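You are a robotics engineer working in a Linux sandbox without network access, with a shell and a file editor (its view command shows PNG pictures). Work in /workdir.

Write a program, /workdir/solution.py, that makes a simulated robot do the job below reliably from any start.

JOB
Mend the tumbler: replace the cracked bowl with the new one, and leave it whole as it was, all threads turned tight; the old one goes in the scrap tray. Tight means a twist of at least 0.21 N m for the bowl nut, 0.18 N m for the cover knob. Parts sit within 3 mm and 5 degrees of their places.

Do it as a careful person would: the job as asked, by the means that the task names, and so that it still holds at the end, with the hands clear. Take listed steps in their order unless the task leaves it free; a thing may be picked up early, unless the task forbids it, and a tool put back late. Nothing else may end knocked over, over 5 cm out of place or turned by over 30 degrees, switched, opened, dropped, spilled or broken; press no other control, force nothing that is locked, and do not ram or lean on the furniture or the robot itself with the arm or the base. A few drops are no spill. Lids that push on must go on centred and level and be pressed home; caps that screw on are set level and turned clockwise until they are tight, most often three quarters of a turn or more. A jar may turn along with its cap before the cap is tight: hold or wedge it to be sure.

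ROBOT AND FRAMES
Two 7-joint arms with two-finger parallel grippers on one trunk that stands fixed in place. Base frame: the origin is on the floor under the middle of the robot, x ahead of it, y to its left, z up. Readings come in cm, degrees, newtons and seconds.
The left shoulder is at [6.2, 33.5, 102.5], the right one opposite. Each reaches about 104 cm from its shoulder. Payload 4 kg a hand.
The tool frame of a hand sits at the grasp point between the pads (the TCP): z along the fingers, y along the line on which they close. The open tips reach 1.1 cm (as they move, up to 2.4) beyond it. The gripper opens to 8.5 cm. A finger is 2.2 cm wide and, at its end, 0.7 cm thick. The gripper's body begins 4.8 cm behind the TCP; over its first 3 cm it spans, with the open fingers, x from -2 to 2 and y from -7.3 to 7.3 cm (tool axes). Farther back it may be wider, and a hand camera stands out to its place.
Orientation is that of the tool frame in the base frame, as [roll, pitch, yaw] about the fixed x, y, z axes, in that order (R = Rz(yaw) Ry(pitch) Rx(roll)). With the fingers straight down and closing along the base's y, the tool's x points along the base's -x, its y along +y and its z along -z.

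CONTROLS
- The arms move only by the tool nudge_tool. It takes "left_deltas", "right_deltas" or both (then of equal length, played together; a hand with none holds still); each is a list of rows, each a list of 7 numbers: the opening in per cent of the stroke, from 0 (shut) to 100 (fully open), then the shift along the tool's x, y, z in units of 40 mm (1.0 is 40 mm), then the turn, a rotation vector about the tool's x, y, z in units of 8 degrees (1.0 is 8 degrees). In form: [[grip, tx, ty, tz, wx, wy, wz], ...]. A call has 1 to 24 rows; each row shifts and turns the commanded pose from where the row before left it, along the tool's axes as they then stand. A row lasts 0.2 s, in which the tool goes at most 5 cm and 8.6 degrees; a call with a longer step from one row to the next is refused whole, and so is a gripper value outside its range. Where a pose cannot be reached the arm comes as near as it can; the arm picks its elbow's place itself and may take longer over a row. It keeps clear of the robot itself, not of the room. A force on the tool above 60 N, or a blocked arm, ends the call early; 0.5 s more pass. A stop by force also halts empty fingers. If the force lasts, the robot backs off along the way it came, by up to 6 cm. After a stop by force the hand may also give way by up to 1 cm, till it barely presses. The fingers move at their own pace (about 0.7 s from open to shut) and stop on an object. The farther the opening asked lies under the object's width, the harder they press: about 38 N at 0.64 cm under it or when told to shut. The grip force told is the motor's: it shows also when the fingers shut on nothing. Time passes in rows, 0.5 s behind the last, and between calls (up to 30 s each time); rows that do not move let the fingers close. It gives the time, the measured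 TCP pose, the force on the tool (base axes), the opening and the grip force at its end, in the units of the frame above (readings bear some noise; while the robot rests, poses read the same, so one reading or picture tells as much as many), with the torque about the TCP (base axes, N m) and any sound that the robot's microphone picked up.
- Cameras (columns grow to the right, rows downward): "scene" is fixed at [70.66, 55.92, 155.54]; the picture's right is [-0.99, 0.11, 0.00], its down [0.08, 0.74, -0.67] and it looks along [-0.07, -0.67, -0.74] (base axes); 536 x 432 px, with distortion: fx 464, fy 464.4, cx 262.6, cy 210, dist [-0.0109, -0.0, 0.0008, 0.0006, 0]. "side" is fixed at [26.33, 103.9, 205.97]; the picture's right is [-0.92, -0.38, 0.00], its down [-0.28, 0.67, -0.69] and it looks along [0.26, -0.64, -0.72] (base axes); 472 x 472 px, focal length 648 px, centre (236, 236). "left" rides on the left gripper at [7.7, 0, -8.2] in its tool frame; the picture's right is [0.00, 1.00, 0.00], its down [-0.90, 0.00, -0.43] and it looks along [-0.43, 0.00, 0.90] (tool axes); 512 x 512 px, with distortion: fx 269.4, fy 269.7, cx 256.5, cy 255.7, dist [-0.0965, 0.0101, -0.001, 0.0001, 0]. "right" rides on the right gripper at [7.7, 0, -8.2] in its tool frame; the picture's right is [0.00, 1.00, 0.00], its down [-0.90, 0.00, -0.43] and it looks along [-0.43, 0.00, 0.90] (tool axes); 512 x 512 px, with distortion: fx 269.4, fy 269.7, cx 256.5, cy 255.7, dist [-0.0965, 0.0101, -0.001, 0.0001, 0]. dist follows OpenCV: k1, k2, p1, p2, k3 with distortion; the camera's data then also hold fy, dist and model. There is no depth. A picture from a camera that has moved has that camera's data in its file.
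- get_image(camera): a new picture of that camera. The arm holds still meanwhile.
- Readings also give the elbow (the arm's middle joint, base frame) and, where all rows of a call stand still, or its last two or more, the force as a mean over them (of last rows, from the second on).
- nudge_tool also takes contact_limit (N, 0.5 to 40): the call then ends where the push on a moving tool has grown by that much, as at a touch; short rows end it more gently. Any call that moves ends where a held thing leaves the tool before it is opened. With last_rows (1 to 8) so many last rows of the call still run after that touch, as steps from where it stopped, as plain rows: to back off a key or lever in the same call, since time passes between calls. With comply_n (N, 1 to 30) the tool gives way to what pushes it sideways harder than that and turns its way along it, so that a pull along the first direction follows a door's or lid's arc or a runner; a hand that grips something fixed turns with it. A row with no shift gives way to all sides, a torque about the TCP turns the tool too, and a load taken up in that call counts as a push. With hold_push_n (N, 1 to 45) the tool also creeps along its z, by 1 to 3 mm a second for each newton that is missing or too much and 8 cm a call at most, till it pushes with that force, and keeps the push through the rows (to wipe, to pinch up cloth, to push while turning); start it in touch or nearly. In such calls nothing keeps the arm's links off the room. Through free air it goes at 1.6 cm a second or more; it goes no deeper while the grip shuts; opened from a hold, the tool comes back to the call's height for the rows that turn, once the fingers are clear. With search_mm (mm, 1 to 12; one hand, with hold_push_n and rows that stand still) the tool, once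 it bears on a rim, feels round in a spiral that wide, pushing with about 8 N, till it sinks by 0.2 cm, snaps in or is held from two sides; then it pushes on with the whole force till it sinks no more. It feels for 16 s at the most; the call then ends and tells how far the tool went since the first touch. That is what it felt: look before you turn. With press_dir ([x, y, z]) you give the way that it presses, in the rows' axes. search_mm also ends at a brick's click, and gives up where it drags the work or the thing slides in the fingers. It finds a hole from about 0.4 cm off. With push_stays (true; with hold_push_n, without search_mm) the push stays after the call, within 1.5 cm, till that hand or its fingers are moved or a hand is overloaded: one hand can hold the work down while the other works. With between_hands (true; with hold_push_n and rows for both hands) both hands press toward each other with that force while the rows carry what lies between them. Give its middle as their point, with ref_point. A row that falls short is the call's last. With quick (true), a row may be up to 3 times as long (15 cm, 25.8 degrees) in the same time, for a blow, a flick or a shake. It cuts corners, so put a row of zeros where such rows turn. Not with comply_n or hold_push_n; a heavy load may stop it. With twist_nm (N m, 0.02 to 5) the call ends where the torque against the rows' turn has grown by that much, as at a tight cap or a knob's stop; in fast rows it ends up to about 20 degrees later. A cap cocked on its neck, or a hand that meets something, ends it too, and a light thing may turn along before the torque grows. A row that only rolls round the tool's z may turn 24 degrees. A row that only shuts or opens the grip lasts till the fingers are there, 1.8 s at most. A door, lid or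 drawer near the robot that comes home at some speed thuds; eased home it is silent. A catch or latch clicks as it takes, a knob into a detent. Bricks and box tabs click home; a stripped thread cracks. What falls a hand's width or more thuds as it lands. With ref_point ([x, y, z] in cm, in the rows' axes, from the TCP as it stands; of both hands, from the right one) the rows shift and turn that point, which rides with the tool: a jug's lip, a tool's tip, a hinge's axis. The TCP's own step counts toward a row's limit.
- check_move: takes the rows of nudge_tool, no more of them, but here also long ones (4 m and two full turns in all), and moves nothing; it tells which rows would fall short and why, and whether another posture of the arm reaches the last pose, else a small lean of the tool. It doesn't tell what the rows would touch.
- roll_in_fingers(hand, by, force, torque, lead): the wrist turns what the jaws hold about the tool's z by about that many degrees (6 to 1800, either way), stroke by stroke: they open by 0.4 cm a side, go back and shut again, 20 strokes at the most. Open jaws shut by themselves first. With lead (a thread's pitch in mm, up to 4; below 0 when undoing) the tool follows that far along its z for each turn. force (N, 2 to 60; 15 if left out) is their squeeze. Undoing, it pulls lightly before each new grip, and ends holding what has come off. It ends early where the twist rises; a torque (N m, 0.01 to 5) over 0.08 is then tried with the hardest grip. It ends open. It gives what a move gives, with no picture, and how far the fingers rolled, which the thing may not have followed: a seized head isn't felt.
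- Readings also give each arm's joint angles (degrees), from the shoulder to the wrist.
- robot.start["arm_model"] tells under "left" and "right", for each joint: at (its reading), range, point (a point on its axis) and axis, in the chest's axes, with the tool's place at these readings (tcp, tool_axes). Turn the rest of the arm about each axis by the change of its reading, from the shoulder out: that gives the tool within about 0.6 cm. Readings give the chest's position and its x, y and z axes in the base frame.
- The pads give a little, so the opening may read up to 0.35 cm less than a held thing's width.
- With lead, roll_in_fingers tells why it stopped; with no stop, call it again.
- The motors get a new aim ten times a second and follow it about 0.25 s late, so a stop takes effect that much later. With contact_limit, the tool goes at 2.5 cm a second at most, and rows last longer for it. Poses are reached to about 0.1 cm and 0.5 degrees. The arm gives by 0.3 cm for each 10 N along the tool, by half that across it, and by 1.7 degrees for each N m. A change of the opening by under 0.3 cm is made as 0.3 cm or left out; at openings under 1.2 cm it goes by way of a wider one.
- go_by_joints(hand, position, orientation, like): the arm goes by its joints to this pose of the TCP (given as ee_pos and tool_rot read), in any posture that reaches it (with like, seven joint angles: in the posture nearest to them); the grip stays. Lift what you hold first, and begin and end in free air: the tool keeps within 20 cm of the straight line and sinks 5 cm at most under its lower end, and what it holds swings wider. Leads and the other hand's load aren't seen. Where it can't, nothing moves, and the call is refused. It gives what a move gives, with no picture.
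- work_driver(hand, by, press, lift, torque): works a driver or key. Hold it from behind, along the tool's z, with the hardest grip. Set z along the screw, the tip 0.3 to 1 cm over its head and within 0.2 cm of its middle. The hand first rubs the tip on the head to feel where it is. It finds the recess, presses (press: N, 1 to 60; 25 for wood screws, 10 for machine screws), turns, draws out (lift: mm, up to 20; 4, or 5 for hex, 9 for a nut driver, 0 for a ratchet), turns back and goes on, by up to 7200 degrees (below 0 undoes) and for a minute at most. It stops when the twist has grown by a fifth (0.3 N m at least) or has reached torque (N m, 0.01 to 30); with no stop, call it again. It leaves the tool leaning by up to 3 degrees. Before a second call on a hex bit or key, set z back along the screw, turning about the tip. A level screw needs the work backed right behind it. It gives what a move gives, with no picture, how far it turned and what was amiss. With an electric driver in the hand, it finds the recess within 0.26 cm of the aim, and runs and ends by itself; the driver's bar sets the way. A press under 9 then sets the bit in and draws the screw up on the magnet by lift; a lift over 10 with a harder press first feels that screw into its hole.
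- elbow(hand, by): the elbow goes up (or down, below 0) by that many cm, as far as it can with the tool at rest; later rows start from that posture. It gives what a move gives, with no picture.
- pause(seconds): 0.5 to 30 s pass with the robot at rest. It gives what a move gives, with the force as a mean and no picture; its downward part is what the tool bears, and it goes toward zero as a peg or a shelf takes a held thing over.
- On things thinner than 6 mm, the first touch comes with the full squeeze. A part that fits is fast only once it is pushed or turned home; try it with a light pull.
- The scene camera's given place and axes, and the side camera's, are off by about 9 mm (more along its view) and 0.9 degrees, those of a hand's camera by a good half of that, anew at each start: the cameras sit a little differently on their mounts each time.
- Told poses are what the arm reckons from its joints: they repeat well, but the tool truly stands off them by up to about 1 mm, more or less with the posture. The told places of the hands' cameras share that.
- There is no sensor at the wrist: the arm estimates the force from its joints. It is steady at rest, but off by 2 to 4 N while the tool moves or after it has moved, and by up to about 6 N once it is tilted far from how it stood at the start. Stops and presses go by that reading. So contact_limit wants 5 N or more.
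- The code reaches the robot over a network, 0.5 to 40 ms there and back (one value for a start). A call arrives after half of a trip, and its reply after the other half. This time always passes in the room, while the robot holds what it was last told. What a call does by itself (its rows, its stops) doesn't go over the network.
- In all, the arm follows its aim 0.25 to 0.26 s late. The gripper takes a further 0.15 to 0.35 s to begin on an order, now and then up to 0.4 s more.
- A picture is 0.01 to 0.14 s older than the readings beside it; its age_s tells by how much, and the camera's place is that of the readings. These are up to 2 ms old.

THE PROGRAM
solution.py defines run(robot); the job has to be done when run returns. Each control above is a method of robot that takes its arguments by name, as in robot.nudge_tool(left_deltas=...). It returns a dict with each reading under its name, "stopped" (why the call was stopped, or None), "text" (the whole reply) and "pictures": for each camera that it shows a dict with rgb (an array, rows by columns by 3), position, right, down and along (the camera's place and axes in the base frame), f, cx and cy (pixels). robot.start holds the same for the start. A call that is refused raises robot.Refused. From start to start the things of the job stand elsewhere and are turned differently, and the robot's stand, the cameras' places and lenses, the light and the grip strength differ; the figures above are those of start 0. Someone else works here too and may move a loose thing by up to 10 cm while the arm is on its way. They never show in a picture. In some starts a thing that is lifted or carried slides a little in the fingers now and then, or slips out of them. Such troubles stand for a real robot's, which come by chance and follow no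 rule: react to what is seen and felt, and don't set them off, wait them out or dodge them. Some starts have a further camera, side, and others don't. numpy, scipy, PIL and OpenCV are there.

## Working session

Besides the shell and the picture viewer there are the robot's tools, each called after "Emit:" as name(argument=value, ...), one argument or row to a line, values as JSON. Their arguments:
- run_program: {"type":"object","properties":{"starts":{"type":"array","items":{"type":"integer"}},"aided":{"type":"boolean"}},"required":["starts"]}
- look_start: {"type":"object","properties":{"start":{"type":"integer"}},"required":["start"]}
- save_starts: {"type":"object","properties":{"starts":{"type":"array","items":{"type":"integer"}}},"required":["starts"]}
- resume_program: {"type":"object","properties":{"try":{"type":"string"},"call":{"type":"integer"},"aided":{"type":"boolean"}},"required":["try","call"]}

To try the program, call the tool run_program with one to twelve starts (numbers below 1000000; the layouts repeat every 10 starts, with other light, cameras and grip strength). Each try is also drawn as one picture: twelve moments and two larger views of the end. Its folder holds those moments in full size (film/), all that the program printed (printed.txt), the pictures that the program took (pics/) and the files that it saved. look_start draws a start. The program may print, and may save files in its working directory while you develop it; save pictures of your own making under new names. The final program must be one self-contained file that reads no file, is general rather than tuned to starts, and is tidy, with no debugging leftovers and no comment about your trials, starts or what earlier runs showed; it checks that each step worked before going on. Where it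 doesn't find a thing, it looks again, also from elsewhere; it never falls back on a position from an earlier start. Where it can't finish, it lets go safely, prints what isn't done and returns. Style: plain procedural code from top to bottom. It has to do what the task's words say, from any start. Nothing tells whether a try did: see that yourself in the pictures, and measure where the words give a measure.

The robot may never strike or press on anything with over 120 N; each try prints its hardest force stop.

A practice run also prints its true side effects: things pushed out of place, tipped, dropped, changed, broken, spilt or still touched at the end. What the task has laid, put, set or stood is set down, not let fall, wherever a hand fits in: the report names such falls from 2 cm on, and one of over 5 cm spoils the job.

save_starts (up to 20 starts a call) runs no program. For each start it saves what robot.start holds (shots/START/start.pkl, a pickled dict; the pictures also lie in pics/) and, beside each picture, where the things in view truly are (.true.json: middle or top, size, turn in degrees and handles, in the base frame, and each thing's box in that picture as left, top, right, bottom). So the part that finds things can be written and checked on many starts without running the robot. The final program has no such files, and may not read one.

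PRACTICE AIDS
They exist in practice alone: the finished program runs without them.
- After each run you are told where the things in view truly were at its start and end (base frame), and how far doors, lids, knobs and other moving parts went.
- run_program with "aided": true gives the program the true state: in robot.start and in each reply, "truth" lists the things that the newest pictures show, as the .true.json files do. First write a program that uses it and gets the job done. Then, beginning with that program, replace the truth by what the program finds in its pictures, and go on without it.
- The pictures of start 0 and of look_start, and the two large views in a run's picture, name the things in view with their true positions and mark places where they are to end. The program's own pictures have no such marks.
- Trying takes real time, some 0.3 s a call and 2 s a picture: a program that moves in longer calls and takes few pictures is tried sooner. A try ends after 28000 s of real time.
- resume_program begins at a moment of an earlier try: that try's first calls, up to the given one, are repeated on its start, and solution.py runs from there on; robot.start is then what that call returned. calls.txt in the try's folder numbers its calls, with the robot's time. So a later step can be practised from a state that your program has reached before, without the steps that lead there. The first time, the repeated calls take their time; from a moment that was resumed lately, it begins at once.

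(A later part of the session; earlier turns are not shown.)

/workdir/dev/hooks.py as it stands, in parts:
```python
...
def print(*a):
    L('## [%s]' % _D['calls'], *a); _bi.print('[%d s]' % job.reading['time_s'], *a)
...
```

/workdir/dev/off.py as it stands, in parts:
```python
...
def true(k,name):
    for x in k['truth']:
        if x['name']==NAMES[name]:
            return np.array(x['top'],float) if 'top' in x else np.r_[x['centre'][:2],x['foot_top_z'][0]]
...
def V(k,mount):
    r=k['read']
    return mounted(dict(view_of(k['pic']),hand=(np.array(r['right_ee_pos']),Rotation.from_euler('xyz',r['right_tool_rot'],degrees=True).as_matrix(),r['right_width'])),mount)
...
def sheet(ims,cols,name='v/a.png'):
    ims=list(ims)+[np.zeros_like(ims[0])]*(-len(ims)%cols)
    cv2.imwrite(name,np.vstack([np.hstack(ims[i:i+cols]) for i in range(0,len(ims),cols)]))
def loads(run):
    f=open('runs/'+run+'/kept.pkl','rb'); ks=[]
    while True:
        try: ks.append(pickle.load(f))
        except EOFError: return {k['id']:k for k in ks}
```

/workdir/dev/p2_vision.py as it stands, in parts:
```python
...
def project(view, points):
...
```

```bash
cd /workdir && cat dev/hooks.py dev/x_drop.py dev/build.sh dev/off.py dev/lg.py dev/ed.py; ls; ls runs 2>/dev/null | tail -20
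```

```text
# ================================================================ DEV HOOKS
import pickle as _pk, os as _os, time as _time, traceback as _tb, builtins as _bi
np.set_printoptions(precision=3, suppress=True, linewidth=200)
_log = open('log.txt', 'w')
_D = dict(calls=0, truth=None, kept=[], n=0)
_NAMES = {'base': 'vibratory tumbler base', 'old bowl': 'cracked bowl', 'new bowl': 'new bowl', 'washer': 'spacer washer', 'nut': 'bowl nut', 'cover': 'tumbler cover', 'knob': 'cover knob', 'tray': 'scrap tray'}
def L(*a):
    _log.write(' '.join(str(x) for x in a) + '\n'); _log.flush()
def print(*a):
    L('## [%s]' % _D['calls'], *a); _bi.print('[%d s]' % job.reading['time_s'], *a)
def _true(name):
    for x in _D['truth'] or []:
        if x['name'] == _NAMES[name] and ('centre' in x or 'top' in x):
            return np.r_[x['top'], 0] if 'top' in x else np.r_[x['centre'][:2], x['foot_top_z'][0], x['tilt']]
class _Spy:
    def __init__(s, r): s.r = r; s.start = r.start; s.Refused = r.Refused
    def __getattr__(s, name):
        f = getattr(s.r, name)
        def g(**kw):
            _D['calls'] += 1
            if job.reading['time_s'] > _D.get('cap', 1400): raise SystemExit('dev cap')
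            try:
                r = _D['drop'](f, kw) if name == 'nudge_tool' and job.held and 'drop' in _D else f(**kw)
            except Exception as e:
                L('   REFUSED', name, e); raise
            if name == 'get_image':
                t = r.get('truth'); _D['truth'] = t.get('things', t) if isinstance(t, dict) else t
                _D['pic'] = r['pictures'][kw['camera']]
            elif name == 'pause':
                L('   . %d pause T %s F %s' % (_D['calls'], r['right_wrist_torque'], r['right_wrist_force']))
            else:
                rows = kw.get('right_deltas')
                what = '%s x%d g%s %s' % ('n', len(rows), rows[0][0], np.round(np.sum(rows, 0)[1:] * [4, 4, 4, 8, 8, 8], 2).tolist()) if rows else name
                lim = {k: v for k, v in kw.items() if k in ('contact_limit', 'twist_nm', 'hold_push_n', 'search_mm', 'comply_n')}
                snd = [l for l in r['text'].split('\n') if 'sound' in l.lower() or 'hear' in l.lower() or 'microph' in l.lower()]
                _D['j1'] = max(_D.get('j1', 0), abs(r['right_joint angles'][2]))
                L('   . %d %s %s t%.0f p%s r%s F%s T%s w%s %s %s' % (_D['calls'], what, lim or '', r['time_s'], r['right_ee_pos'], r['right_tool_rot'], r['right_wrist_force'], r['right_wrist_torque'][2], r['right_width'], ('STOP ' + str(r['stopped'])[:150]) if r['stopped'] else '', snd or ''))
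            return r
        return g
_look = look
def look(camera='right'):
    v = _look(camera)
    _D['n'] += 1
    v['id'] = _D['n']
    tag = '/'.join(f.name for f in _tb.extract_stack()[-4:-1])
    L('  pic %d (call %d) %s' % (v['id'], _D['calls'], tag))
    _pk.dump(dict(id=v['id'], tag=tag, step=_D.get('step'), pic=_D['pic'], read={k: x for k, x in job.reading.items() if k not in ('pictures', 'truth', 'text')}, truth=_D['truth'], mount=job.mount, table=job.table, camera=camera, held=job.held, hold=job.hold), open('kept.pkl', 'ab'))
    return v
def _err(name, pose):
    t = _true(name)
    return '' if t is None else ('err %s' % (pose[:3] - t[:3]).round(2) if pose is not None else 'true %s' % t[:3]) + (' ttilt %s' % t[3] if t[3] else '')
_match = match
def match(view, name, place, span, leeway=AT_KNOWN_HEIGHT, **kw):
    pose = _match(view, name, place, span, leeway, **kw)
    if pose is not None or not (kw or place[3:5].any()):
        L('    match', name, 'pic', view.get('id'), 'near', np.round(place[:3], 2), '->', None if pose is None else '%s sup %.2f' % (pose.round(3), support(view, name, pose)), _err(name, pose))
    return pose
_tri = triangulate
def triangulate(above, aslant, name, seen):
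    pose = _tri(above, aslant, name, seen)
    L('  TRI', name, None if pose is None else '%s sup %.2f %.2f' % (pose.round(3), support(above, name, pose), support(aslant, name, pose)), _err(name, pose), 'axis', job.axis[:2], 'base', _true('base'))
    return pose
_hp = seen_hold
def seen_hold():
    p = _hp(); t = _true(job.held); tcp, tool = tool_pose()
    L('  HELD', job.held, (p - job.hold).round(2), 'true', None if t is None else ((t[:3] - tcp) @ tool - job.hold).round(2))
    return p
_lt = lower_onto
def lower_onto(z, **kw):
    r = _lt(z, **kw); L('  LOWER', job.held, 'onto %.2f above %.2f' % (z, r)); return r
_ft = find_tray
def find_tray(view):
    p = _ft(view); L('  TRAY', p, _err('tray', p)); return p
_ftw = felt_twist
def felt_twist():
    r = _ftw(); L('  TWIST %.3f yaw %s' % (r, job.reading['right_tool_rot'][2])); return r
_play = play
def play(steps, **limits):
    r = _play(steps, **limits)
    e = tool_pose()[0] - job.aim[0]
    _D.setdefault('aimerr', []).append(np.r_[e, job.opening])
    if np.linalg.norm(e) > 0.2 or (r and 'commanded pose' in job.reading['text']): L('  AIM off', e.round(2), 'commanded pose' in job.reading['text'])
    return r
_persist = persist
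def persist(step, name):
    _D['step'] = '%s %s' % (step.__name__, name)
    L('STEP', _D['step'], 'call', _D['calls'], 't', job.reading['time_s'], 'cpu %.0f j3 %.0f' % (_time.process_time(), _D.pop('j1', 0)), 'axis', job.axis, 'table', job.table, 'mount', job.mount)
    _pk.dump({k: v for k, v in vars(job).items() if k not in ('robot', 'reading')}, open('state_%d.pkl' % _D['calls'], 'wb'))
    return _persist(step, name)
_run = run
def run(robot):
    try:
        _run(_Spy(robot))
        e = np.array(_D['aimerr']); e = e[e[:, 3] > 30]; L('AIMERR', e.mean(0), e.std(0))
    except SystemExit:
        L('## dev cap')
    except Exception:
        L(_tb.format_exc()); raise

# dev only: lets go of the held part at a random moment, to exercise the recovery
_D['cap'] = 2300
def _drop(f, kw):
    plan = _D.get('plan')
    rows = kw['right_deltas']
    if not plan or rows[0][0] != SHUT:
        return f(**kw)
    tcp, tool = job.aim
    for k, row in enumerate(rows):
        step = np.array(row[1:]) * [4, 4, 4, 8, 8, 8]
        before = apart(tcp, job.axis)
        tcp, tool = tcp + tool @ step[:3], tool @ Rotation.from_rotvec(step[3:], degrees=True).as_matrix()
        plan['rows'] -= 1
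        if plan['rows'] <= 0 or (before - plan['r']) * (apart(tcp, job.axis) - plan['r']) < 0:
            _D['plan'] = None
            k0 = max(k - 1, 0)
            new = rows[:k0] + [[45] + x[1:] for x in (rows[k0:k0 + 3] + [[0] * 7] * 3)[:3]]
            f(**dict(kw, right_deltas=new[:24]))
            r = f(right_deltas=[[SHUT, 0, 0, 0, 0, 0, 0]]); _D['calls'] += 1
            t = job.robot.get_image(camera='scene')
            L('DROP', job.held, 'at', (tcp + tool @ job.hold - job.axis).round(1), 'r %.1f' % apart(tcp, job.axis), 'w', r['right_width'], '->', [(np.round(np.array(x['centre']) - job.axis, 1).tolist(), x['tilt']) for x in _D['truth'] if x['name'] == _NAMES[job.held]])
            return dict(r, stopped='emulated')
    return f(**kw)
_D['drop'] = _drop
_th = take_hold
def take_hold(name, place):
    _th(name, place)
    rng = _D.setdefault('rng', np.random.default_rng(int(abs(job.axis[0]) * 1000)))
    _D['plan'] = None
    if job.attempt == 0 and not _D['step'].startswith('scrap'):
        near = rng.random() < NEAR
        _D['plan'] = dict(rows=999, r=rng.uniform(0.5, 17)) if near else dict(rows=int(rng.integers(3, 60)), r=-1)
NEAR = 0.0
#!/bin/bash
# build.sh [dev] [extra]
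cd /workdir
cat dev/p1_head.py dev/p2_vision.py dev/p3_motion.py dev/p4_task.py > solution.py
if [ "$1" = dev ]; then cat dev/hooks.py $2 >> solution.py; fi
python3 -m py_compile solution.py && wc -l solution.py
import pickle,time,sys
exec(open('dev/p1_head.py').read()); exec(open('dev/p2_vision.py').read())
np.set_printoptions(precision=3, suppress=True, linewidth=200)
job.table=74.0
def load(run): return {k['tag']: k for k in pickle.load(open(run + '/kept.pkl', 'rb'))}
NAMES={'base':'vibratory tumbler base','old bowl':'cracked bowl','new bowl':'new bowl','washer':'spacer washer','nut':'bowl nut','cover':'tumbler cover','knob':'cover knob','tray':'scrap tray'}
def true(k,name):
    for x in k['truth']:
        if x['name']==NAMES[name]:
            return np.array(x['top'],float) if 'top' in x else np.r_[x['centre'][:2],x['foot_top_z'][0]]
M0=np.r_[7.7,0,-8.23,Rotation.from_euler('zyx',[90,-25.5,0],degrees=True).as_rotvec()]
def V(k,mount):
    r=k['read']
    return mounted(dict(view_of(k['pic']),hand=(np.array(r['right_ee_pos']),Rotation.from_euler('xyz',r['right_tool_rot'],degrees=True).as_matrix(),r['right_width'])),mount)
def draw(view,name,pose,half=None,sc=3):
    im=view['rgb'][...,::-1].clip(0,255); im=(255*(im/255)**0.7).astype(np.uint8)
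    pts,n,seen=outline(view,name,pose); px=project(view,pts)
    like=edge_likeness(view,px[None],n)[0]
    c=(px.max(0)+px.min(0))/2; half=half or (px.max(0)-px.min(0)).max()*0.75
    s=200/half
    A=np.array([[s,0,200-s*c[0]],[0,s,200-s*c[1]]])
    out=cv2.warpAffine(im,A,(400,400),flags=cv2.INTER_CUBIC)
    for p,se,l in zip(px,seen,like):
        q=A@np.r_[p,1]
        cv2.circle(out,(int(round(q[0])),int(round(q[1]))),1,(255,0,0) if not se else (0,255,0) if l>0.3 else (0,0,255),-1)
    return out
def sheet(ims,cols,name='v/a.png'):
    ims=list(ims)+[np.zeros_like(ims[0])]*(-len(ims)%cols)
    cv2.imwrite(name,np.vstack([np.hstack(ims[i:i+cols]) for i in range(0,len(ims),cols)]))
def loads(run):
    f=open('runs/'+run+'/kept.pkl','rb'); ks=[]
    while True:
        try: ks.append(pickle.load(f))
        except EOFError: return {k['id']:k for k in ks}
import sys,re
run,a,b=sys.argv[1],int(sys.argv[2]),int(sys.argv[3])
nop=len(sys.argv)>4
cur=0
for l in open(f'runs/{run}/log.txt'):
    m=re.match(r'   \. (\d+) ',l)
    if m: cur=int(m.group(1))
    if a<=cur<=b:
        if ' pause ' in l: continue
        l=l.strip().replace(', ',',').replace("'contact_limit': ",'cl').replace("'twist_nm': ",'tw').replace('-0.0,','0,').replace('0.0,','0,')
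        l=re.sub(r' +',' ',l)
        if nop and (l.startswith('match') or l.startswith('pic')): continue
        print(l[:190])
import re
def sub(path, old, new):
    path='/workdir/dev/'+path
    s=open(path).read()
    assert s.count(old)==1, (path, old, s.count(old))
    open(path,'w').write(s.replace(old,new))
def subf(path, name, new):
    path='/workdir/dev/'+path
    s=open(path).read()
    m=re.search(r'^def %s\(.*?(?=^def |^# ---|^STEPS|\Z)'%name, s, re.S|re.M)
    open(path,'w').write(s[:m.start()]+(new.strip('\n')+'\n\n\n' if new else '')+s[m.end():])
P1,P2,P3,P4='p1_head.py','p2_vision.py','p3_motion.py','p4_task.py'
__pycache__
dev
pics
runs
shots
solution.py
start0
v
011_start22
011_start24
011_start25
011_start26
011_start27
011_start28
011_start29
011_start30
011_start31
011_start32
011_start33
011_start34
012_start22
012_start33
012_start35
012_start36
013_start36
013_start37
013_start38
013_start39
```

```bash
cd /workdir && ls runs/013_start38 runs/013_start38/pics | head -40; grep -E "STEP|##|DROP|TRI" runs/013_start38/log.txt | cut -c1-200 | head -40
```

```text
runs/013_start38:
calls.txt
film
film.png
kept.pkl
log.txt
pics
printed.txt
solution.py
state_0.pkl
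state_17.pkl
state_565.pkl

runs/013_start38/pics:
000_left.json
000_left.png
000_right.json
000_right.png
000_scene.json
000_scene.png
000_side.json
000_side.png
005_right.json
005_right.png
009_right.json
009_right.png
011_right.json
011_right.png
014_right.json
014_right.png
016_right.json
016_right.png
019_right.json
019_right.png
021_right.json
021_right.png
025_right.json
025_right.png
029_right.json
029_right.png
STEP find_tumbler cover call 0 t 0.0 cpu 1 j3 0 axis None table 74.0 mount [ 7.74  -0.02  -8.24  -0.348 -0.348  1.542]
STEP set_aside knob call 17 t 36.0 cpu 4 j3 36 axis [ 69.489 -13.246  74.002] table 74.00150507396299 mount [ 8.431  0.304 -8.293 -0.341 -0.35   1.551]
  TRI knob [ 69.484 -13.23   93.517  -0.      0.      0.157] sup 1.00 0.91 err [-0.02  0.07  0.02] axis [ 69.489 -13.246] base [ 69.5 -13.3  74.    0. ]
## [86] Setback: the knob slipped out of the fingers.
  TRI knob None true [ 64.2 -35.3  74.9] ttilt 180.0 axis [ 69.489 -13.246] base [ 69.5 -13.3  74.    0. ]
  TRI knob None true [ 64.2 -35.3  74.9] ttilt 180.0 axis [ 69.489 -13.246] base [ 69.5 -13.3  74.    0. ]
  TRI knob None true [ 64.2 -35.3  74.9] ttilt 180.0 axis [ 69.489 -13.246] base [ 69.5 -13.3  74.    0. ]
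  TRI knob None true [ 64.2 -35.3  74.9] ttilt 180.0 axis [ 69.489 -13.246] base [ 69.5 -13.3  74.    0. ]
  TRI knob None true [ 64.2 -35.3  74.9] ttilt 180.0 axis [ 69.489 -13.246] base [ 69.5 -13.3  74.    0. ]
  TRI knob None true [ 64.2 -35.3  74.9] ttilt 180.0 axis [ 69.489 -13.246] base [ 69.5 -13.3  74.    0. ]
  TRI knob None true [ 64.2 -35.3  74.9] ttilt 180.0 axis [ 69.489 -13.246] base [ 69.5 -13.3  74.    0. ]
  TRI knob None true [ 64.2 -35.3  74.9] ttilt 180.0 axis [ 69.489 -13.246] base [ 69.5 -13.3  74.    0. ]
## [161] Setback: the knob is nowhere to be seen.
  TRI knob None true [ 64.2 -35.3  74.9] ttilt 180.0 axis [ 69.489 -13.246] base [ 69.5 -13.3  74.    0. ]
  TRI knob None true [ 64.2 -35.3  74.9] ttilt 180.0 axis [ 69.489 -13.246] base [ 69.5 -13.3  74.    0. ]
  TRI knob None true [ 64.2 -35.3  74.9] ttilt 180.0 axis [ 69.489 -13.246] base [ 69.5 -13.3  74.    0. ]
  TRI knob None true [ 64.2 -35.3  74.9] ttilt 180.0 axis [ 69.489 -13.246] base [ 69.5 -13.3  74.    0. ]
  TRI knob None true [ 64.2 -35.3  74.9] ttilt 180.0 axis [ 69.489 -13.246] base [ 69.5 -13.3  74.    0. ]
  TRI knob None true [ 64.2 -35.3  74.9] ttilt 180.0 axis [ 69.489 -13.246] base [ 69.5 -13.3  74.    0. ]
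  TRI knob None true [ 64.2 -35.3  74.9] ttilt 180.0 axis [ 69.489 -13.246] base [ 69.5 -13.3  74.    0. ]
## [230] Setback: the knob is nowhere to be seen.
  TRI knob None true [ 64.2 -35.3  74.9] ttilt 180.0 axis [ 69.489 -13.246] base [ 69.5 -13.3  74.    0. ]
  TRI knob None true [ 64.2 -35.3  74.9] ttilt 180.0 axis [ 69.489 -13.246] base [ 69.5 -13.3  74.    0. ]
  TRI knob None true [ 64.2 -35.3  74.9] ttilt 180.0 axis [ 69.489 -13.246] base [ 69.5 -13.3  74.    0. ]
  TRI knob None true [ 64.2 -35.3  74.9] ttilt 180.0 axis [ 69.489 -13.246] base [ 69.5 -13.3  74.    0. ]
## [280] Setback: the knob is nowhere to be seen.
  TRI knob None true [ 64.2 -35.3  74.9] ttilt 180.0 axis [ 69.489 -13.246] base [ 69.5 -13.3  74.    0. ]
  TRI knob None true [ 64.2 -35.3  74.9] ttilt 180.0 axis [ 69.489 -13.246] base [ 69.5 -13.3  74.    0. ]
  TRI knob None true [ 64.2 -35.3  74.9] ttilt 180.0 axis [ 69.489 -13.246] base [ 69.5 -13.3  74.    0. ]
  TRI knob None true [ 64.2 -35.3  74.9] ttilt 180.0 axis [ 69.489 -13.246] base [ 69.5 -13.3  74.    0. ]
  TRI knob None true [ 64.2 -35.3  74.9] ttilt 180.0 axis [ 69.489 -13.246] base [ 69.5 -13.3  74.    0. ]
  TRI knob None true [ 64.2 -35.3  74.9] ttilt 180.0 axis [ 69.489 -13.246] base [ 69.5 -13.3  74.    0. ]
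  TRI knob None true [ 64.2 -35.3  74.9] ttilt 180.0 axis [ 69.489 -13.246] base [ 69.5 -13.3  74.    0. ]
## [359] Setback: the knob is nowhere to be seen.
  TRI knob None true [ 64.2 -35.3  74.9] ttilt 180.0 axis [ 69.489 -13.246] base [ 69.5 -13.3  74.    0. ]
  TRI knob None true [ 64.2 -35.3  74.9] ttilt 180.0 axis [ 69.489 -13.246] base [ 69.5 -13.3  74.    0. ]
  TRI knob None true [ 64.2 -35.3  74.9] ttilt 180.0 axis [ 69.489 -13.246] base [ 69.5 -13.3  74.    0. ]
  TRI knob None true [ 64.2 -35.3  74.9] ttilt 180.0 axis [ 69.489 -13.246] base [ 69.5 -13.3  74.    0. ]
  TRI knob None true [ 64.2 -35.3  74.9] ttilt 180.0 axis [ 69.489 -13.246] base [ 69.5 -13.3  74.    0. ]
  TRI knob None true [ 64.2 -35.3  74.9] ttilt 180.0 axis [ 69.489 -13.246] base [ 69.5 -13.3  74.    0. ]
```

```bash
cd /workdir && python3 - <<'E'
exec(open('dev/off.py').read())
ks=loads('013_start38')
for i,k in ks.items():
    t=[x for x in k['truth'] if x['name']=='cover knob']
    if i<45: print(i,k['step'],k['tag'],k['read']['right_ee_pos'],[(x.get('centre'),x.get('tilt'),x.get('foot_top_z'),x.get('box')) for x in t])
print([x for x in ks[30]['truth'] if x['name']=='cover knob'])
E
```

```text
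1 find_tumbler cover persist/find_tumbler/survey [41.94, -27.01, 124.0] [([69.5, -13.3, 94.4], 0, [93.5, 95.2], None)]
2 find_tumbler cover persist/persist/find_tumbler [63.82, -14.79, 101.14] [([69.5, -13.3, 94.4], 0, [93.5, 95.2], None)]
3 find_tumbler cover persist/persist/find_tumbler [62.65, -11.08, 100.03] [([69.5, -13.3, 94.4], 0, [93.5, 95.2], None)]
4 find_tumbler cover persist/persist/find_tumbler [65.15, -18.59, 100.08] [([69.5, -13.3, 94.4], 0, [93.5, 95.2], None)]
5 find_tumbler cover persist/persist/find_tumbler [65.54, -10.08, 99.09] [([69.5, -13.3, 94.4], 0, [93.5, 95.2], None)]
6 find_tumbler cover persist/persist/find_tumbler [68.64, -13.2, 99.16] [([69.5, -13.3, 94.4], 0, [93.5, 95.2], None)]
7 find_tumbler cover persist/persist/find_tumbler [68.7, -13.26, 99.13] [([69.5, -13.3, 94.4], 0, [93.5, 95.2], None)]
8 set_aside knob set_aside/map_bench/survey [41.97, -27.02, 124.05] [([69.5, -13.3, 94.4], 0, [93.5, 95.2], None)]
9 set_aside knob on_rod/find_rod/look_down [61.3, -15.56, 98.3] [([69.5, -13.3, 94.4], 0, [93.5, 95.2], None)]
10 set_aside knob persist/set_aside/on_rod [69.42, -13.27, 98.21] [([69.5, -13.3, 94.4], 0, [93.5, 95.2], None)]
11 set_aside knob set_aside/map_bench/survey [41.92, -22.96, 123.98] [([64.2, -35.3, 75.8], 180, [74.9, 76.6], None)]
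12 set_aside knob on_rod/find_rod/look_down [64.79, -20.29, 100.0] [([64.2, -35.3, 75.8], 180, [74.9, 76.6], None)]
13 set_aside knob persist/set_aside/on_rod [69.47, -13.26, 100.02] [([64.2, -35.3, 75.8], 180, [74.9, 76.6], None)]
14 set_aside knob locate/examine/look_down [58.11, -47.45, 87.85] [([64.2, -35.3, 75.8], 180, [74.9, 76.6], None)]
15 set_aside knob locate/examine/look_down [57.76, -41.28, 87.91] [([64.2, -35.3, 75.8], 180, [74.9, 76.6], None)]
16 set_aside knob pick_up/locate/examine [64.34, -35.32, 81.34] [([64.2, -35.3, 75.8], 180, [74.9, 76.6], None)]
17 set_aside knob pick_up/locate/look_down [54.76, -45.23, 100.2] [([64.2, -35.3, 75.8], 180, [74.9, 76.6], None)]
18 set_aside knob locate/examine/look_down [57.43, -40.55, 87.91] [([64.2, -35.3, 75.8], 180, [74.9, 76.6], None)]
19 set_aside knob pick_up/locate/examine [64.29, -35.37, 81.36] [([64.2, -35.3, 75.8], 180, [74.9, 76.6], None)]
20 set_aside knob pick_up/locate/look_down [49.46, -41.94, 100.16] [([64.2, -35.3, 75.8], 180, [74.9, 76.6], None)]
21 set_aside knob locate/examine/look_down [57.57, -40.35, 87.9] [([64.2, -35.3, 75.8], 180, [74.9, 76.6], None)]
22 set_aside knob pick_up/locate/examine [64.32, -35.31, 81.37] [([64.2, -35.3, 75.8], 180, [74.9, 76.6], None)]
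23 set_aside knob pick_up/locate/look_down [63.51, -41.96, 100.06] [([64.2, -35.3, 75.8], 180, [74.9, 76.6], None)]
24 set_aside knob locate/examine/look_down [57.59, -40.39, 87.86] [([64.2, -35.3, 75.8], 180, [74.9, 76.6], None)]
25 set_aside knob pick_up/locate/examine [64.33, -35.34, 81.38] [([64.2, -35.3, 75.8], 180, [74.9, 76.6], None)]
26 set_aside knob pick_up/locate/look_down [48.97, -62.39, 100.13] [([64.2, -35.3, 75.8], 180, [74.9, 76.6], None)]
27 set_aside knob locate/examine/look_down [54.68, -45.71, 87.84] [([64.2, -35.3, 75.8], 180, [74.9, 76.6], None)]
28 set_aside knob locate/examine/look_down [57.51, -40.41, 87.84] [([64.2, -35.3, 75.8], 180, [74.9, 76.6], None)]
29 set_aside knob pick_up/locate/examine [64.35, -35.36, 81.33] [([64.2, -35.3, 75.8], 180, [74.9, 76.6], None)]
30 set_aside knob pick_up/locate/look_down [63.11, -62.8, 100.2] [([64.2, -35.3, 75.8], 180, [74.9, 76.6], None)]
31 set_aside knob locate/examine/look_down [57.52, -40.49, 87.76] [([64.2, -35.3, 75.8], 180, [74.9, 76.6], None)]
32 set_aside knob pick_up/locate/examine [64.35, -35.36, 81.32] [([64.2, -35.3, 75.8], 180, [74.9, 76.6], None)]
33 set_aside knob pick_up/locate/look_down [50.52, -21.39, 100.0] [([64.2, -35.3, 75.8], 180, [74.9, 76.6], None)]
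34 set_aside knob locate/examine/look_down [57.62, -40.28, 87.79] [([64.2, -35.3, 75.8], 180, [74.9, 76.6], None)]
35 set_aside knob pick_up/locate/examine [64.38, -35.33, 81.37] [([64.2, -35.3, 75.8], 180, [74.9, 76.6], None)]
36 set_aside knob pick_up/locate/look_down [64.38, -21.19, 100.02] [([64.2, -35.3, 75.8], 180, [74.9, 76.6], None)]
37 set_aside knob pick_up/locate/look_down [51.91, 1.99, 99.81] [([64.2, -35.3, 75.8], 180, [74.9, 76.6], None)]
38 set_aside knob pick_up/locate/look_down [65.4, 2.15, 99.97] [([64.2, -35.3, 75.8], 180, [74.9, 76.6], None)]
39 set_aside knob set_aside/map_bench/survey [42.0, -31.01, 124.0] [([64.2, -35.3, 75.8], 180, [74.9, 76.6], None)]
40 set_aside knob on_rod/find_rod/look_down [61.69, -9.71, 99.92] [([64.2, -35.3, 75.8], 180, [74.9, 76.6], None)]
41 set_aside knob persist/set_aside/on_rod [69.4, -13.28, 99.94] [([64.2, -35.3, 75.8], 180, [74.9, 76.6], None)]
42 set_aside knob locate/examine/look_down [60.12, -36.88, 87.77] [([64.2, -35.3, 75.8], 180, [74.9, 76.6], None)]
43 set_aside knob locate/examine/look_down [58.01, -29.45, 87.82] [([64.2, -35.3, 75.8], 180, [74.9, 76.6], None)]
44 set_aside knob pick_up/locate/examine [64.17, -35.25, 81.24] [([64.2, -35.3, 75.8], 180, [74.9, 76.6], None)]
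[{'name': 'cover knob', 'centre': [64.2, -35.3, 75.8], 'size': [3.0, 3.0, 1.8], 'yaw': 138.0, 'tilt': 180, 'foot_top_z': [74.9, 76.6]}]
```

```bash
cd /workdir && python3 dev/lg.py 013_start38 70 100 x | cut -c1-170; python3 - <<'E'
exec(open('dev/off.py').read())
ks=loads('013_start38')
ims=[]
for i in (9,10,15,16,19,44,43,17):
    k=ks[i]; v=V(k,k['mount']); p=true(k,'knob')
    im=v['rgb'][...,::-1].clip(0,255); im=k['pic']['rgb'][...,::-1].astype(float); im=(255*(im/255)**0.6).astype(np.uint8)
    c=project(v,p+[0,0,0.9]); d=np.linalg.norm(v['at']-p); half=270*2.6/d
    s=200/half
    ims.append(cv2.warpAffine(im,np.array([[s,0,200-s*c[0]],[0,s,200-s*c[1]]]),(400,400),flags=cv2.INTER_CUBIC))
sheet(ims,4)
E
```

```text
. 70 n x13 g45 [0,0,0,0,0,300.0] t184 p[69.51,-13.24,96.4] r[179.9,0.2,-132.2] F[-2.5,-0.4,0.8] T-0.12 w3.78
AIM off [ 0.02 0.01 -0.24] False
. 71 n x1 g45 [0,0,0.11,0,0,-0.0] t185 p[69.49,-13.27,96.27] r[179.9,0.2,-132.0] F[-2.3,-0.2,1.2] T-0.06 w3.78
AIM off [ 0. -0.02 -0.26] False
. 72 n x1 g20 [0,0,0,0,0,0.0] t186 p[69.48,-13.27,96.28] r[179.9,0.2,-132.5] F[-2.5,-0.2,1.5] T-0.05 w3.0
AIM off [-0.01 -0.02 -0.25] False
. 73 n x13 g20 [0,0,-0.06,0,0,-300.0] t192 p[69.46,-13.3,96.28] r[179.8,0,168.0] F[-0.2,-0.4,2.5] T-0.07 w3.0
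AIM off [-0.03 -0.05 -0.31] False
. 74 n x1 g20 [0,0,0.01,0,0,0.0] {cl7} t193 p[69.46,-13.3,96.28] r[179.8,0,167.8] F[-0.5,-0.6,1.3] T-0.08 w3.0
AIM off [-0.03 -0.05 -0.3 ] False
. 75 n x1 g45 [0,0,0,0,0,0.0] t194 p[69.46,-13.3,96.28] r[179.8,0,167.8] F[-0.5,-1.1,1.2] T-0.08 w3.82
AIM off [-0.03 -0.05 -0.3 ] False
. 76 n x13 g45 [0,0,0,0,0,300.0] t200 p[69.47,-13.28,96.32] r[179.9,0.4,-132.4] F[-0.8,-1.8,2.4] T-0.01 w3.82
AIM off [-0.02 -0.03 -0.26] False
. 77 n x1 g45 [0,0,0.05,0,0,-0.0] t200 p[69.52,-13.35,96.15] r[179.8,0.3,-132.2] F[-0.1,-2.4,2.5] T0.05 w3.82
AIM off [ 0.03 -0.1 -0.38] False
. 78 n x1 g45 [-0.06,0.09,-0.38,0.2,0.3,0.05] t201 p[69.49,-13.24,96.6] r[179.9,-0.2,-132.2] F[0,-2.0,1.1] T-0.05 w3.82
. 79 n x1 g20 [0,0,0,0,0,0.0] t202 p[69.48,-13.23,96.6] r[179.9,-0.2,-132.2] F[-0.3,-2.1,1.3] T-0.05 w2.96
. 80 n x13 g20 [0,0,-0.06,0,0,-300.0] t208 p[69.49,-13.26,96.62] r[180,-0.1,167.9] F[1.2,-1.3,2.3] T-0.07 w2.96
. 81 n x3 g20 [0,0,-0.33,0,0,0.0] {cl7} t209 p[69.49,-13.24,96.9] r[-180,-0.1,167.7] F[0.2,-1.0,2.1] T-0.12 w2.96
. 82 n x2 g20 [0,0,-0.28,0,0,0.0] {cl7} t210 p[69.5,-13.23,97.13] r[-180,-0.1,167.7] F[-0.4,-1.3,1.2] T-0.14 w2.96
. 83 n x7 g20 [0,0,0,0,0,150.0] t213 p[69.47,-13.21,97.12] r[179.9,0.1,18.1] F[-1.6,-1.1,0.7] T-0.1 w2.96
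. 84 n x3 g20 [0,0,-1.05,0,0,0.0] {cl12} t214 p[69.45,-13.23,98.18] r[179.9,0.2,17.6] F[-0.4,-1.9,0.5] T-0.21 w2.96
. 85 n x6 g20 [-5.33,15.12,0,0,0,14.35] t216 p[67.33,-29.15,98.27] r[-179.7,0.1,3.5] F[-0.2,-1.3,-0.5] T-0.15 w2.96
. 86 n x14 g20 [3.86,39.34,12.2,0,0,35.86] t218 p[65.4,-43.45,93.85] r[-179.9,0.2,-9.4] F[-0.3,-0.6,-0.2] T-0.06 w1.64 STOP stopped in row 6 (right hand): the held thing 
## [86] Setback: the knob slipped out of the fingers.
. 87 n x1 g55 [0,0,0,0,0,0.0] t219 p[65.43,-43.42,93.86] r[180,0.2,-9.5] F[-1.0,-0.8,0.3] T-0.11 w4.64
. 88 n x9 g55 [-4.02,-15.98,-18.72,1.53,20.15,-9.33] t221 p[60.01,-27.0,112.05] r[179.7,-20.1,-0.1] F[-1.5,-0.5,1.2] T-0.02 w4.64
. 89 go_by_joints t224 p[41.92,-22.96,123.98] r[-179.9,-40,0.2] F[-2.1,-1.6,0.8] T-0.01 w4.64
. 91 go_by_joints t226 p[60,-27.02,111.93] r[-179.8,-19.8,-0.2] F[-2.1,-1.6,0.5] T0.08 w4.64
TRAY [71.8 10.8 74.402] err [0.3 0.1 0. ]
. 92 n x8 g55 [4.45,-4.3,12.8,9.83,-18.18,-57.31] t230 p[64.79,-20.29,100.0] r[179.8,-0.1,58.2] F[0.4,-1.4,1.8] T-0.03 w4.64
. 94 n x3 g55 [8.43,0.3,0,0,0,0.0] t232 p[69.47,-13.26,100.02] r[179.9,-0.1,57.9] F[-1.3,-1.0,0.8] T-0.03 w4.64
TRI knob None true [ 64.2 -35.3 74.9] ttilt 180.0 axis [ 69.489 -13.246] base [ 69.5 -13.3 74. 0. ]
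. 96 n x6 g55 [-15.99,5.5,0,0,0,12.81] t234 p[64.16,-29.29,100.03] r[179.8,-0.2,45.3] F[-1.2,-0.9,2.3] T-0.1 w4.64
. 97 n x8 g55 [-16.06,10.35,12.2,0,0,14.48] t236 p[58.11,-47.45,87.85] r[-179.9,-0.3,30.6] F[-0.5,-0.7,-0.1] T0.0 w4.64
. 99 n x3 g55 [3.07,-5.44,0,0,0,-6.72] t240 p[57.76,-41.28,87.91] r[179.5,-0.1,37.4] F[0,-1.5,0.8] T-0.14 w4.64
AIM off [ 0.14 -0.05 0.16] False
```

View /workdir/v/a.png

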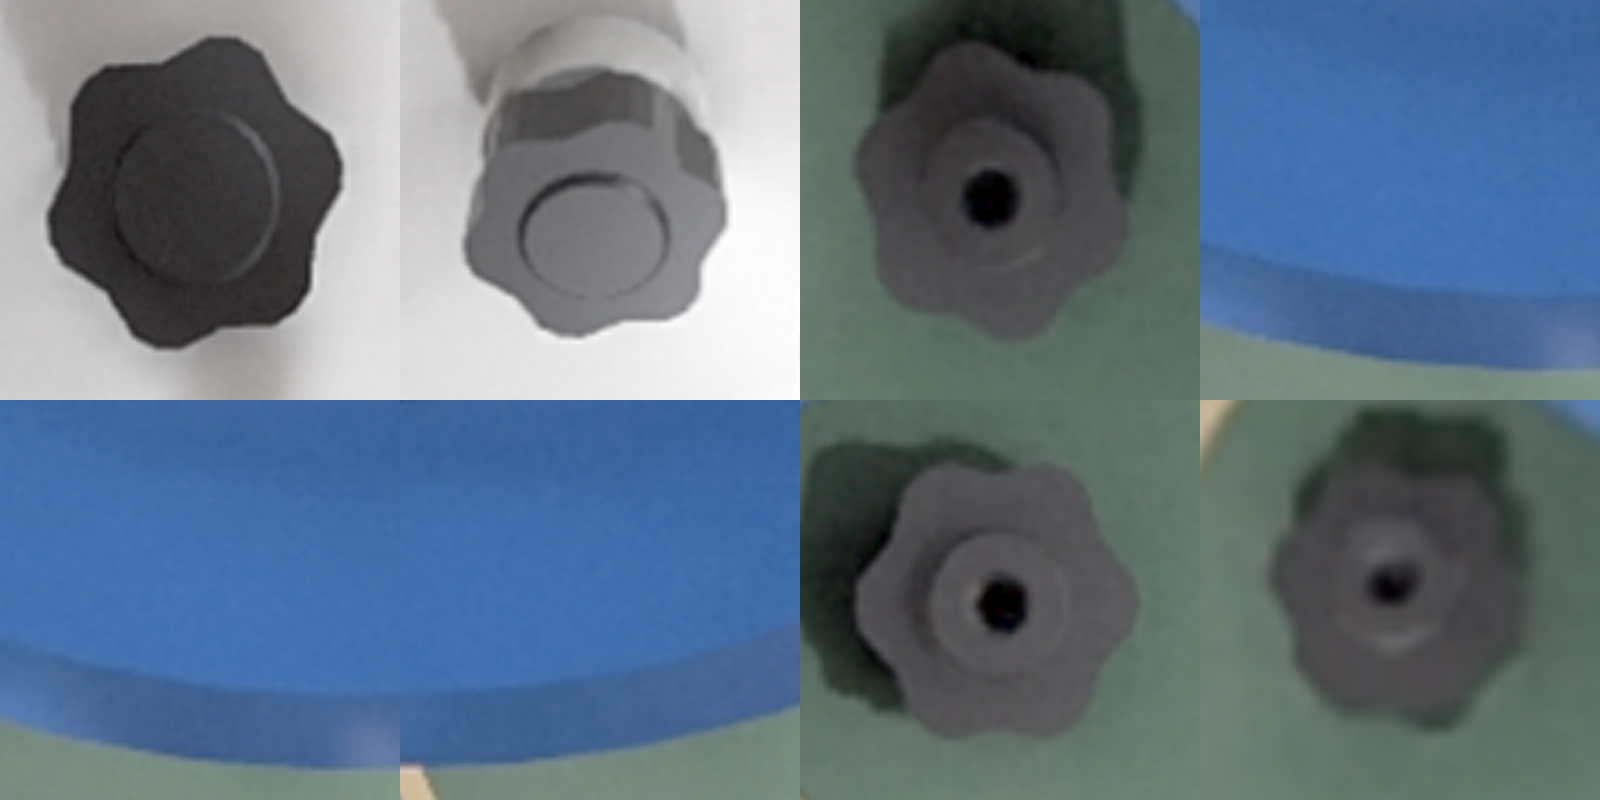

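```bash
cd /workdir && for r in runs/0{09,10,11,12,13}_*; do [ -f $r/log.txt ] && grep -B2 -H "slipped out" $r/log.txt | grep -v DROP | grep "STOP" | grep -v "g45" | cut -c1-150 | sed 's/runs\///; s/log.txt//' ; done; python3 - <<'E'
import glob,pickle,os
exec(open('dev/off.py').read())
seen=set()
for r in sorted(glob.glob('runs/01[123]_*')):
    if not os.path.exists(r+'/kept.pkl'): continue
    try: ks=loads(r[5:])
    except Exception as e: print(r,e); continue
    for i,k in ks.items():
        for x in k['truth'] or []:
            if x.get('tilt',0)>8 and k.get('held') is None:
                key=(r,x['name'],round(x['tilt']/5))
                if key not in seen: seen.add(key); print(r,i,k['step'],x['name'],x['centre'],x['tilt'])
E
```

```text
009_start22/-   . 2754 n x6 g20 [3.68, -16.07, 0.54, 2.21, 0.3, -16.01]  t3302 p[66.12, -14.53, 100.61] r[180.0, -8.5, 17.8] F[-0.6, 3.0, 
011_start22/-   . 30 n x5 g20 [-3.12, 8.75, -10.28, 0.0, 0.0, 0.0]  t58 p[65.03, -48.02, 96.84] r[179.8, -25.1, -5.9] F[-1.1, 1.6, 1.6] T-
011_start30/-   . 111 n x14 g20 [-2.83, -0.0, 6.07, 0.0, 0.0, 0.0] {'contact_limit': 6} t164 p[62.25, -35.11, 83.23] r[-180.0, -24.9, -1.7
011_start33/-   . 48 n x17 g20 [3.5, 0.0, -7.51, 0.0, 0.0, 0.0] {'contact_limit': 12} t81 p[58.62, -40.07, 88.56] r[-179.9, -24.8, -7.1] F
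012_start22/-   . 147 n x6 g20 [-6.21, 15.73, -0.0, -0.0, 0.0, 16.2]  t361 p[64.15, -27.12, 98.29] r[-179.8, 0.4, 5.6] F[2.3, 1.4, 1.0] T0
012_start33/-   . 175 n x16 g20 [-0.0, -0.0, 8.0, 0.0, 0.0, 0.0] {'contact_limit': 6} t437 p[54.15, -67.04, 82.1] r[179.9, 0.0, -35.0] F[-
013_start36/-   . 97 n x17 g20 [-0.0, -0.0, 8.0, 0.0, 0.0, 0.0] {'contact_limit': 6} t233 p[61.93, -68.92, 84.45] r[179.9, 0.0, -32.7] F[1
013_start36/-   . 135 n x12 g20 [0.82, 0.0, -5.82, 0.0, 0.0, 0.0] {'contact_limit': 12} t302 p[68.04, -16.02, 98.4] r[-179.8, -7.8, 15.9] 
013_start36/-   . 208 n x16 g20 [-0.0, -0.0, 8.0, 0.0, 0.0, 0.0] {'contact_limit': 6} t479 p[67.05, -69.06, 84.06] r[179.8, 0.0, -30.2] F[
013_start36/-   . 252 n x16 g20 [-0.0, -0.0, 8.0, 0.0, 0.0, 0.0] {'contact_limit': 6} t561 p[67.03, -69.02, 79.5] r[-179.9, -0.4, -30.2] F
013_start36/-   . 295 n x24 g20 [5.04, 0.0, -10.81, 0.0, 0.0, 0.0] {'contact_limit': 12} t636 p[67.69, -16.12, 92.31] r[179.5, -25.0, 16.0
013_start36/-   . 349 n x24 g20 [-2.49, -0.0, 5.34, 0.0, 0.0, 0.0] {'contact_limit': 6} t732 p[67.6, -16.11, 95.71] r[-179.9, -24.9, 15.9]
013_start36/-   . 414 n x6 g20 [-0.83, 16.88, 0.0, -0.0, -0.0, 14.44]  t843 p[68.28, -15.93, 98.3] r[180.0, -0.1, 15.8] F[1.3, 0.9, -0.2] 
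013_start37/-   . 88 n x6 g20 [-0.02, 16.52, -0.0, -2.1, -0.0, 14.93]  t198 p[65.31, -14.7, 100.72] r[-179.7, -7.9, 17.7] F[-0.5, 0.1, -0.
013_start38/-   . 86 n x14 g20 [3.86, 39.34, 12.2, -0.0, 0.0, 35.86]  t218 p[65.4, -43.45, 93.85] r[-179.9, 0.2, -9.4] F[-0.3, -0.6, -0.2]
013_start39/-   . 70 n x14 g20 [5.16, 36.3, 12.2, -0.0, 0.0, 33.67]  t172 p[61.95, -68.98, 85.86] r[-179.7, 0.3, -32.6] F[0.4, -0.7, 1.1] 
013_start39/-   . 113 n x15 g20 [-0.99, -0.0, 7.03, 0.0, 0.0, 0.0] {'contact_limit': 6} t247 p[71.59, -34.95, 87.15] r[179.9, -7.9, -1.3] 
013_start39/-   . 215 n x15 g20 [-0.0, -0.0, 7.1, 0.0, 0.0, 0.0] {'contact_limit': 6} t478 p[61.93, -34.99, 84.51] r[-179.9, -0.1, -1.8] F
013_start39/-   . 259 n x15 g20 [0.0, -0.0, 7.1, 0.0, 0.0, 0.0] {'contact_limit': 6} t549 p[61.02, -32.98, 80.28] r[179.9, -0.1, 0.7] F[1.
013_start39/-   . 298 n x24 g20 [5.06, 0.0, -10.85, 0.0, 0.0, 0.0] {'contact_limit': 12} t610 p[67.3, -15.81, 94.36] r[-180.0, -25.2, 16.2
013_start39/-   . 351 n x24 g20 [-2.54, -0.0, 5.44, 0.0, 0.0, 0.0] {'contact_limit': 6} t701 p[67.34, -15.85, 100.66] r[-179.9, -25.1, 16.
013_start39/-   . 415 n x24 g20 [-0.0, -0.0, 5.84, 0.0, 0.0, 0.0] {'contact_limit': 6} t810 p[67.94, -15.75, 97.37] r[179.8, 0.1, 15.7] F[
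013_start39/-   . 485 n x24 g20 [0.0, 0.0, -11.91, 0.0, 0.0, 0.0] {'contact_limit': 12} t920 p[69.72, -32.01, 84.49] r[-179.9, -0.4, 1.5] 
013_start39/-   . 527 n x3 g20 [0.0, -0.0, -8.61, 0.0, 0.0, 0.0]  t994 p[61.96, -39.15, 86.0] r[-179.9, -0.2, -5.9] F[-0.6, -0.2, -0.7] T0
013_start39/-   . 643 n x12 g20 [-9.17, -31.2, -13.61, 3.84, 0.0, -27.36]  t1213 p[72.15, -51.3, 93.68] r[-179.8, -8.1, -13.5] F[-0.2, -1.
013_start39/-   . 705 n x12 g20 [-10.14, -31.11, -0.0, 0.0, 0.0, -28.71]  t1310 p[64.94, -36.03, 86.22] r[179.9, -0.2, -2.3] F[-0.3, -2.0,
runs/012_start22 29 set_aside old bowl cracked bowl [70.4, -1.7, 79.8] 10
runs/013_start36 63 put_on washer wren house wall [71.7, 11.0, 38.3] 90
runs/013_start37 14 set_aside cover tumbler cover [63.7, -9.5, 91.8] 37
runs/013_start38 11 set_aside knob cover knob [64.2, -35.3, 75.8] 180
runs/013_start39 11 set_aside knob cover knob [55.9, -73.3, 74.9] 180
```

```bash
cd /workdir && grep -E "STEP|##|DROP|TRI" runs/013_start37/log.txt | cut -c1-220 | sed -n 4,24p; python3 - <<'E'
exec(open('dev/off.py').read())
ks=loads('013_start37')
ims=[]
for i in range(14,22):
    k=ks[i]; print(i,k['tag'],k['read']['right_ee_pos'],k['read']['right_tool_rot'])
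    im=k['pic']['rgb'][...,::-1].astype(float); im=(255*(im/255)**0.8).astype(np.uint8)
    ims.append(cv2.resize(im,(400,400)))
sheet(ims,4)
E
```

```text
DROP knob at [ -6.5 -20.7   1.2] r 21.7 w 3.0 -> [([-6.4, -20.7, 1.9], 0)]
STEP set_aside cover call 72 t 172.6 cpu 8 j3 62 axis [61.489 -4.34  73.942] table 73.94163847770366 mount [ 8.179 -0.226 -7.447 -0.355 -0.35   1.539]
  TRI cover [61.482 -4.302 89.922  0.005  0.003  0.   ] sup 1.00 0.91 err [-0.02 -0.    0.02] axis [61.489 -4.34 ] base [61.5 -4.3 74.   0. ]
DROP cover at [ 3.  -7.7 21.7] r 8.3 w 1.72 -> [([2.2, -5.2, 17.9], 37)]
## [88] Setback: the cover slipped out of the fingers.
## [127] Setback: the arm fell short of its aim.
## [158] Setback: the arm fell short of its aim.
## [182] Setback: the arm fell short of its aim.
## [204] Setback: the arm fell short of its aim.
## [235] Setback: the cover is nowhere to be seen.
## [272] Setback: the arm fell short of its aim.
  TRI cover None true [63.7 -9.5 83.7] ttilt 37.0 axis [61.489 -4.34 ] base [61.5 -4.3 74.   0. ]
## [303] Setback: the cover is nowhere to be seen.
## [303] Not done: take off the cover; unscrew the nut; take off the washer; take off the cracked bowl; put the cracked bowl in the tray; put on the new bowl; put on the washer; screw the nut tight; put on the cover; scr
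STEP <lambda> None call 303 t 1007.4 cpu 582 j3 75 axis [61.489 -4.34  73.942] table 73.94163847770366 mount [ 8.179 -0.226 -7.447 -0.355 -0.35   1.539]
14 set_aside/map_bench/survey [41.98, -23.03, 123.97] [-179.8, -40.0, -0.1]
15 on_rod/find_rod/look_down [58.53, -12.04, 101.78] [-179.9, 0.0, 67.8]
16 locate/examine/look_down [61.68, -20.77, 101.73] [-179.8, -8.1, 57.8]
17 locate/examine/look_down [59.86, -14.07, 101.73] [-179.9, -7.9, 64.6]
18 pick_up/locate/look_down [56.31, -18.58, 101.74] [179.8, -25.0, 59.8]
19 pick_up/locate/look_down [50.88, -21.8, 101.74] [179.7, -25.1, 58.6]
20 pick_up/locate/look_down [64.7, -21.59, 101.76] [-179.7, -25.1, 54.3]
21 locate/examine/look_down [60.07, -14.5, 101.81] [180.0, -8.0, 64.3]
```

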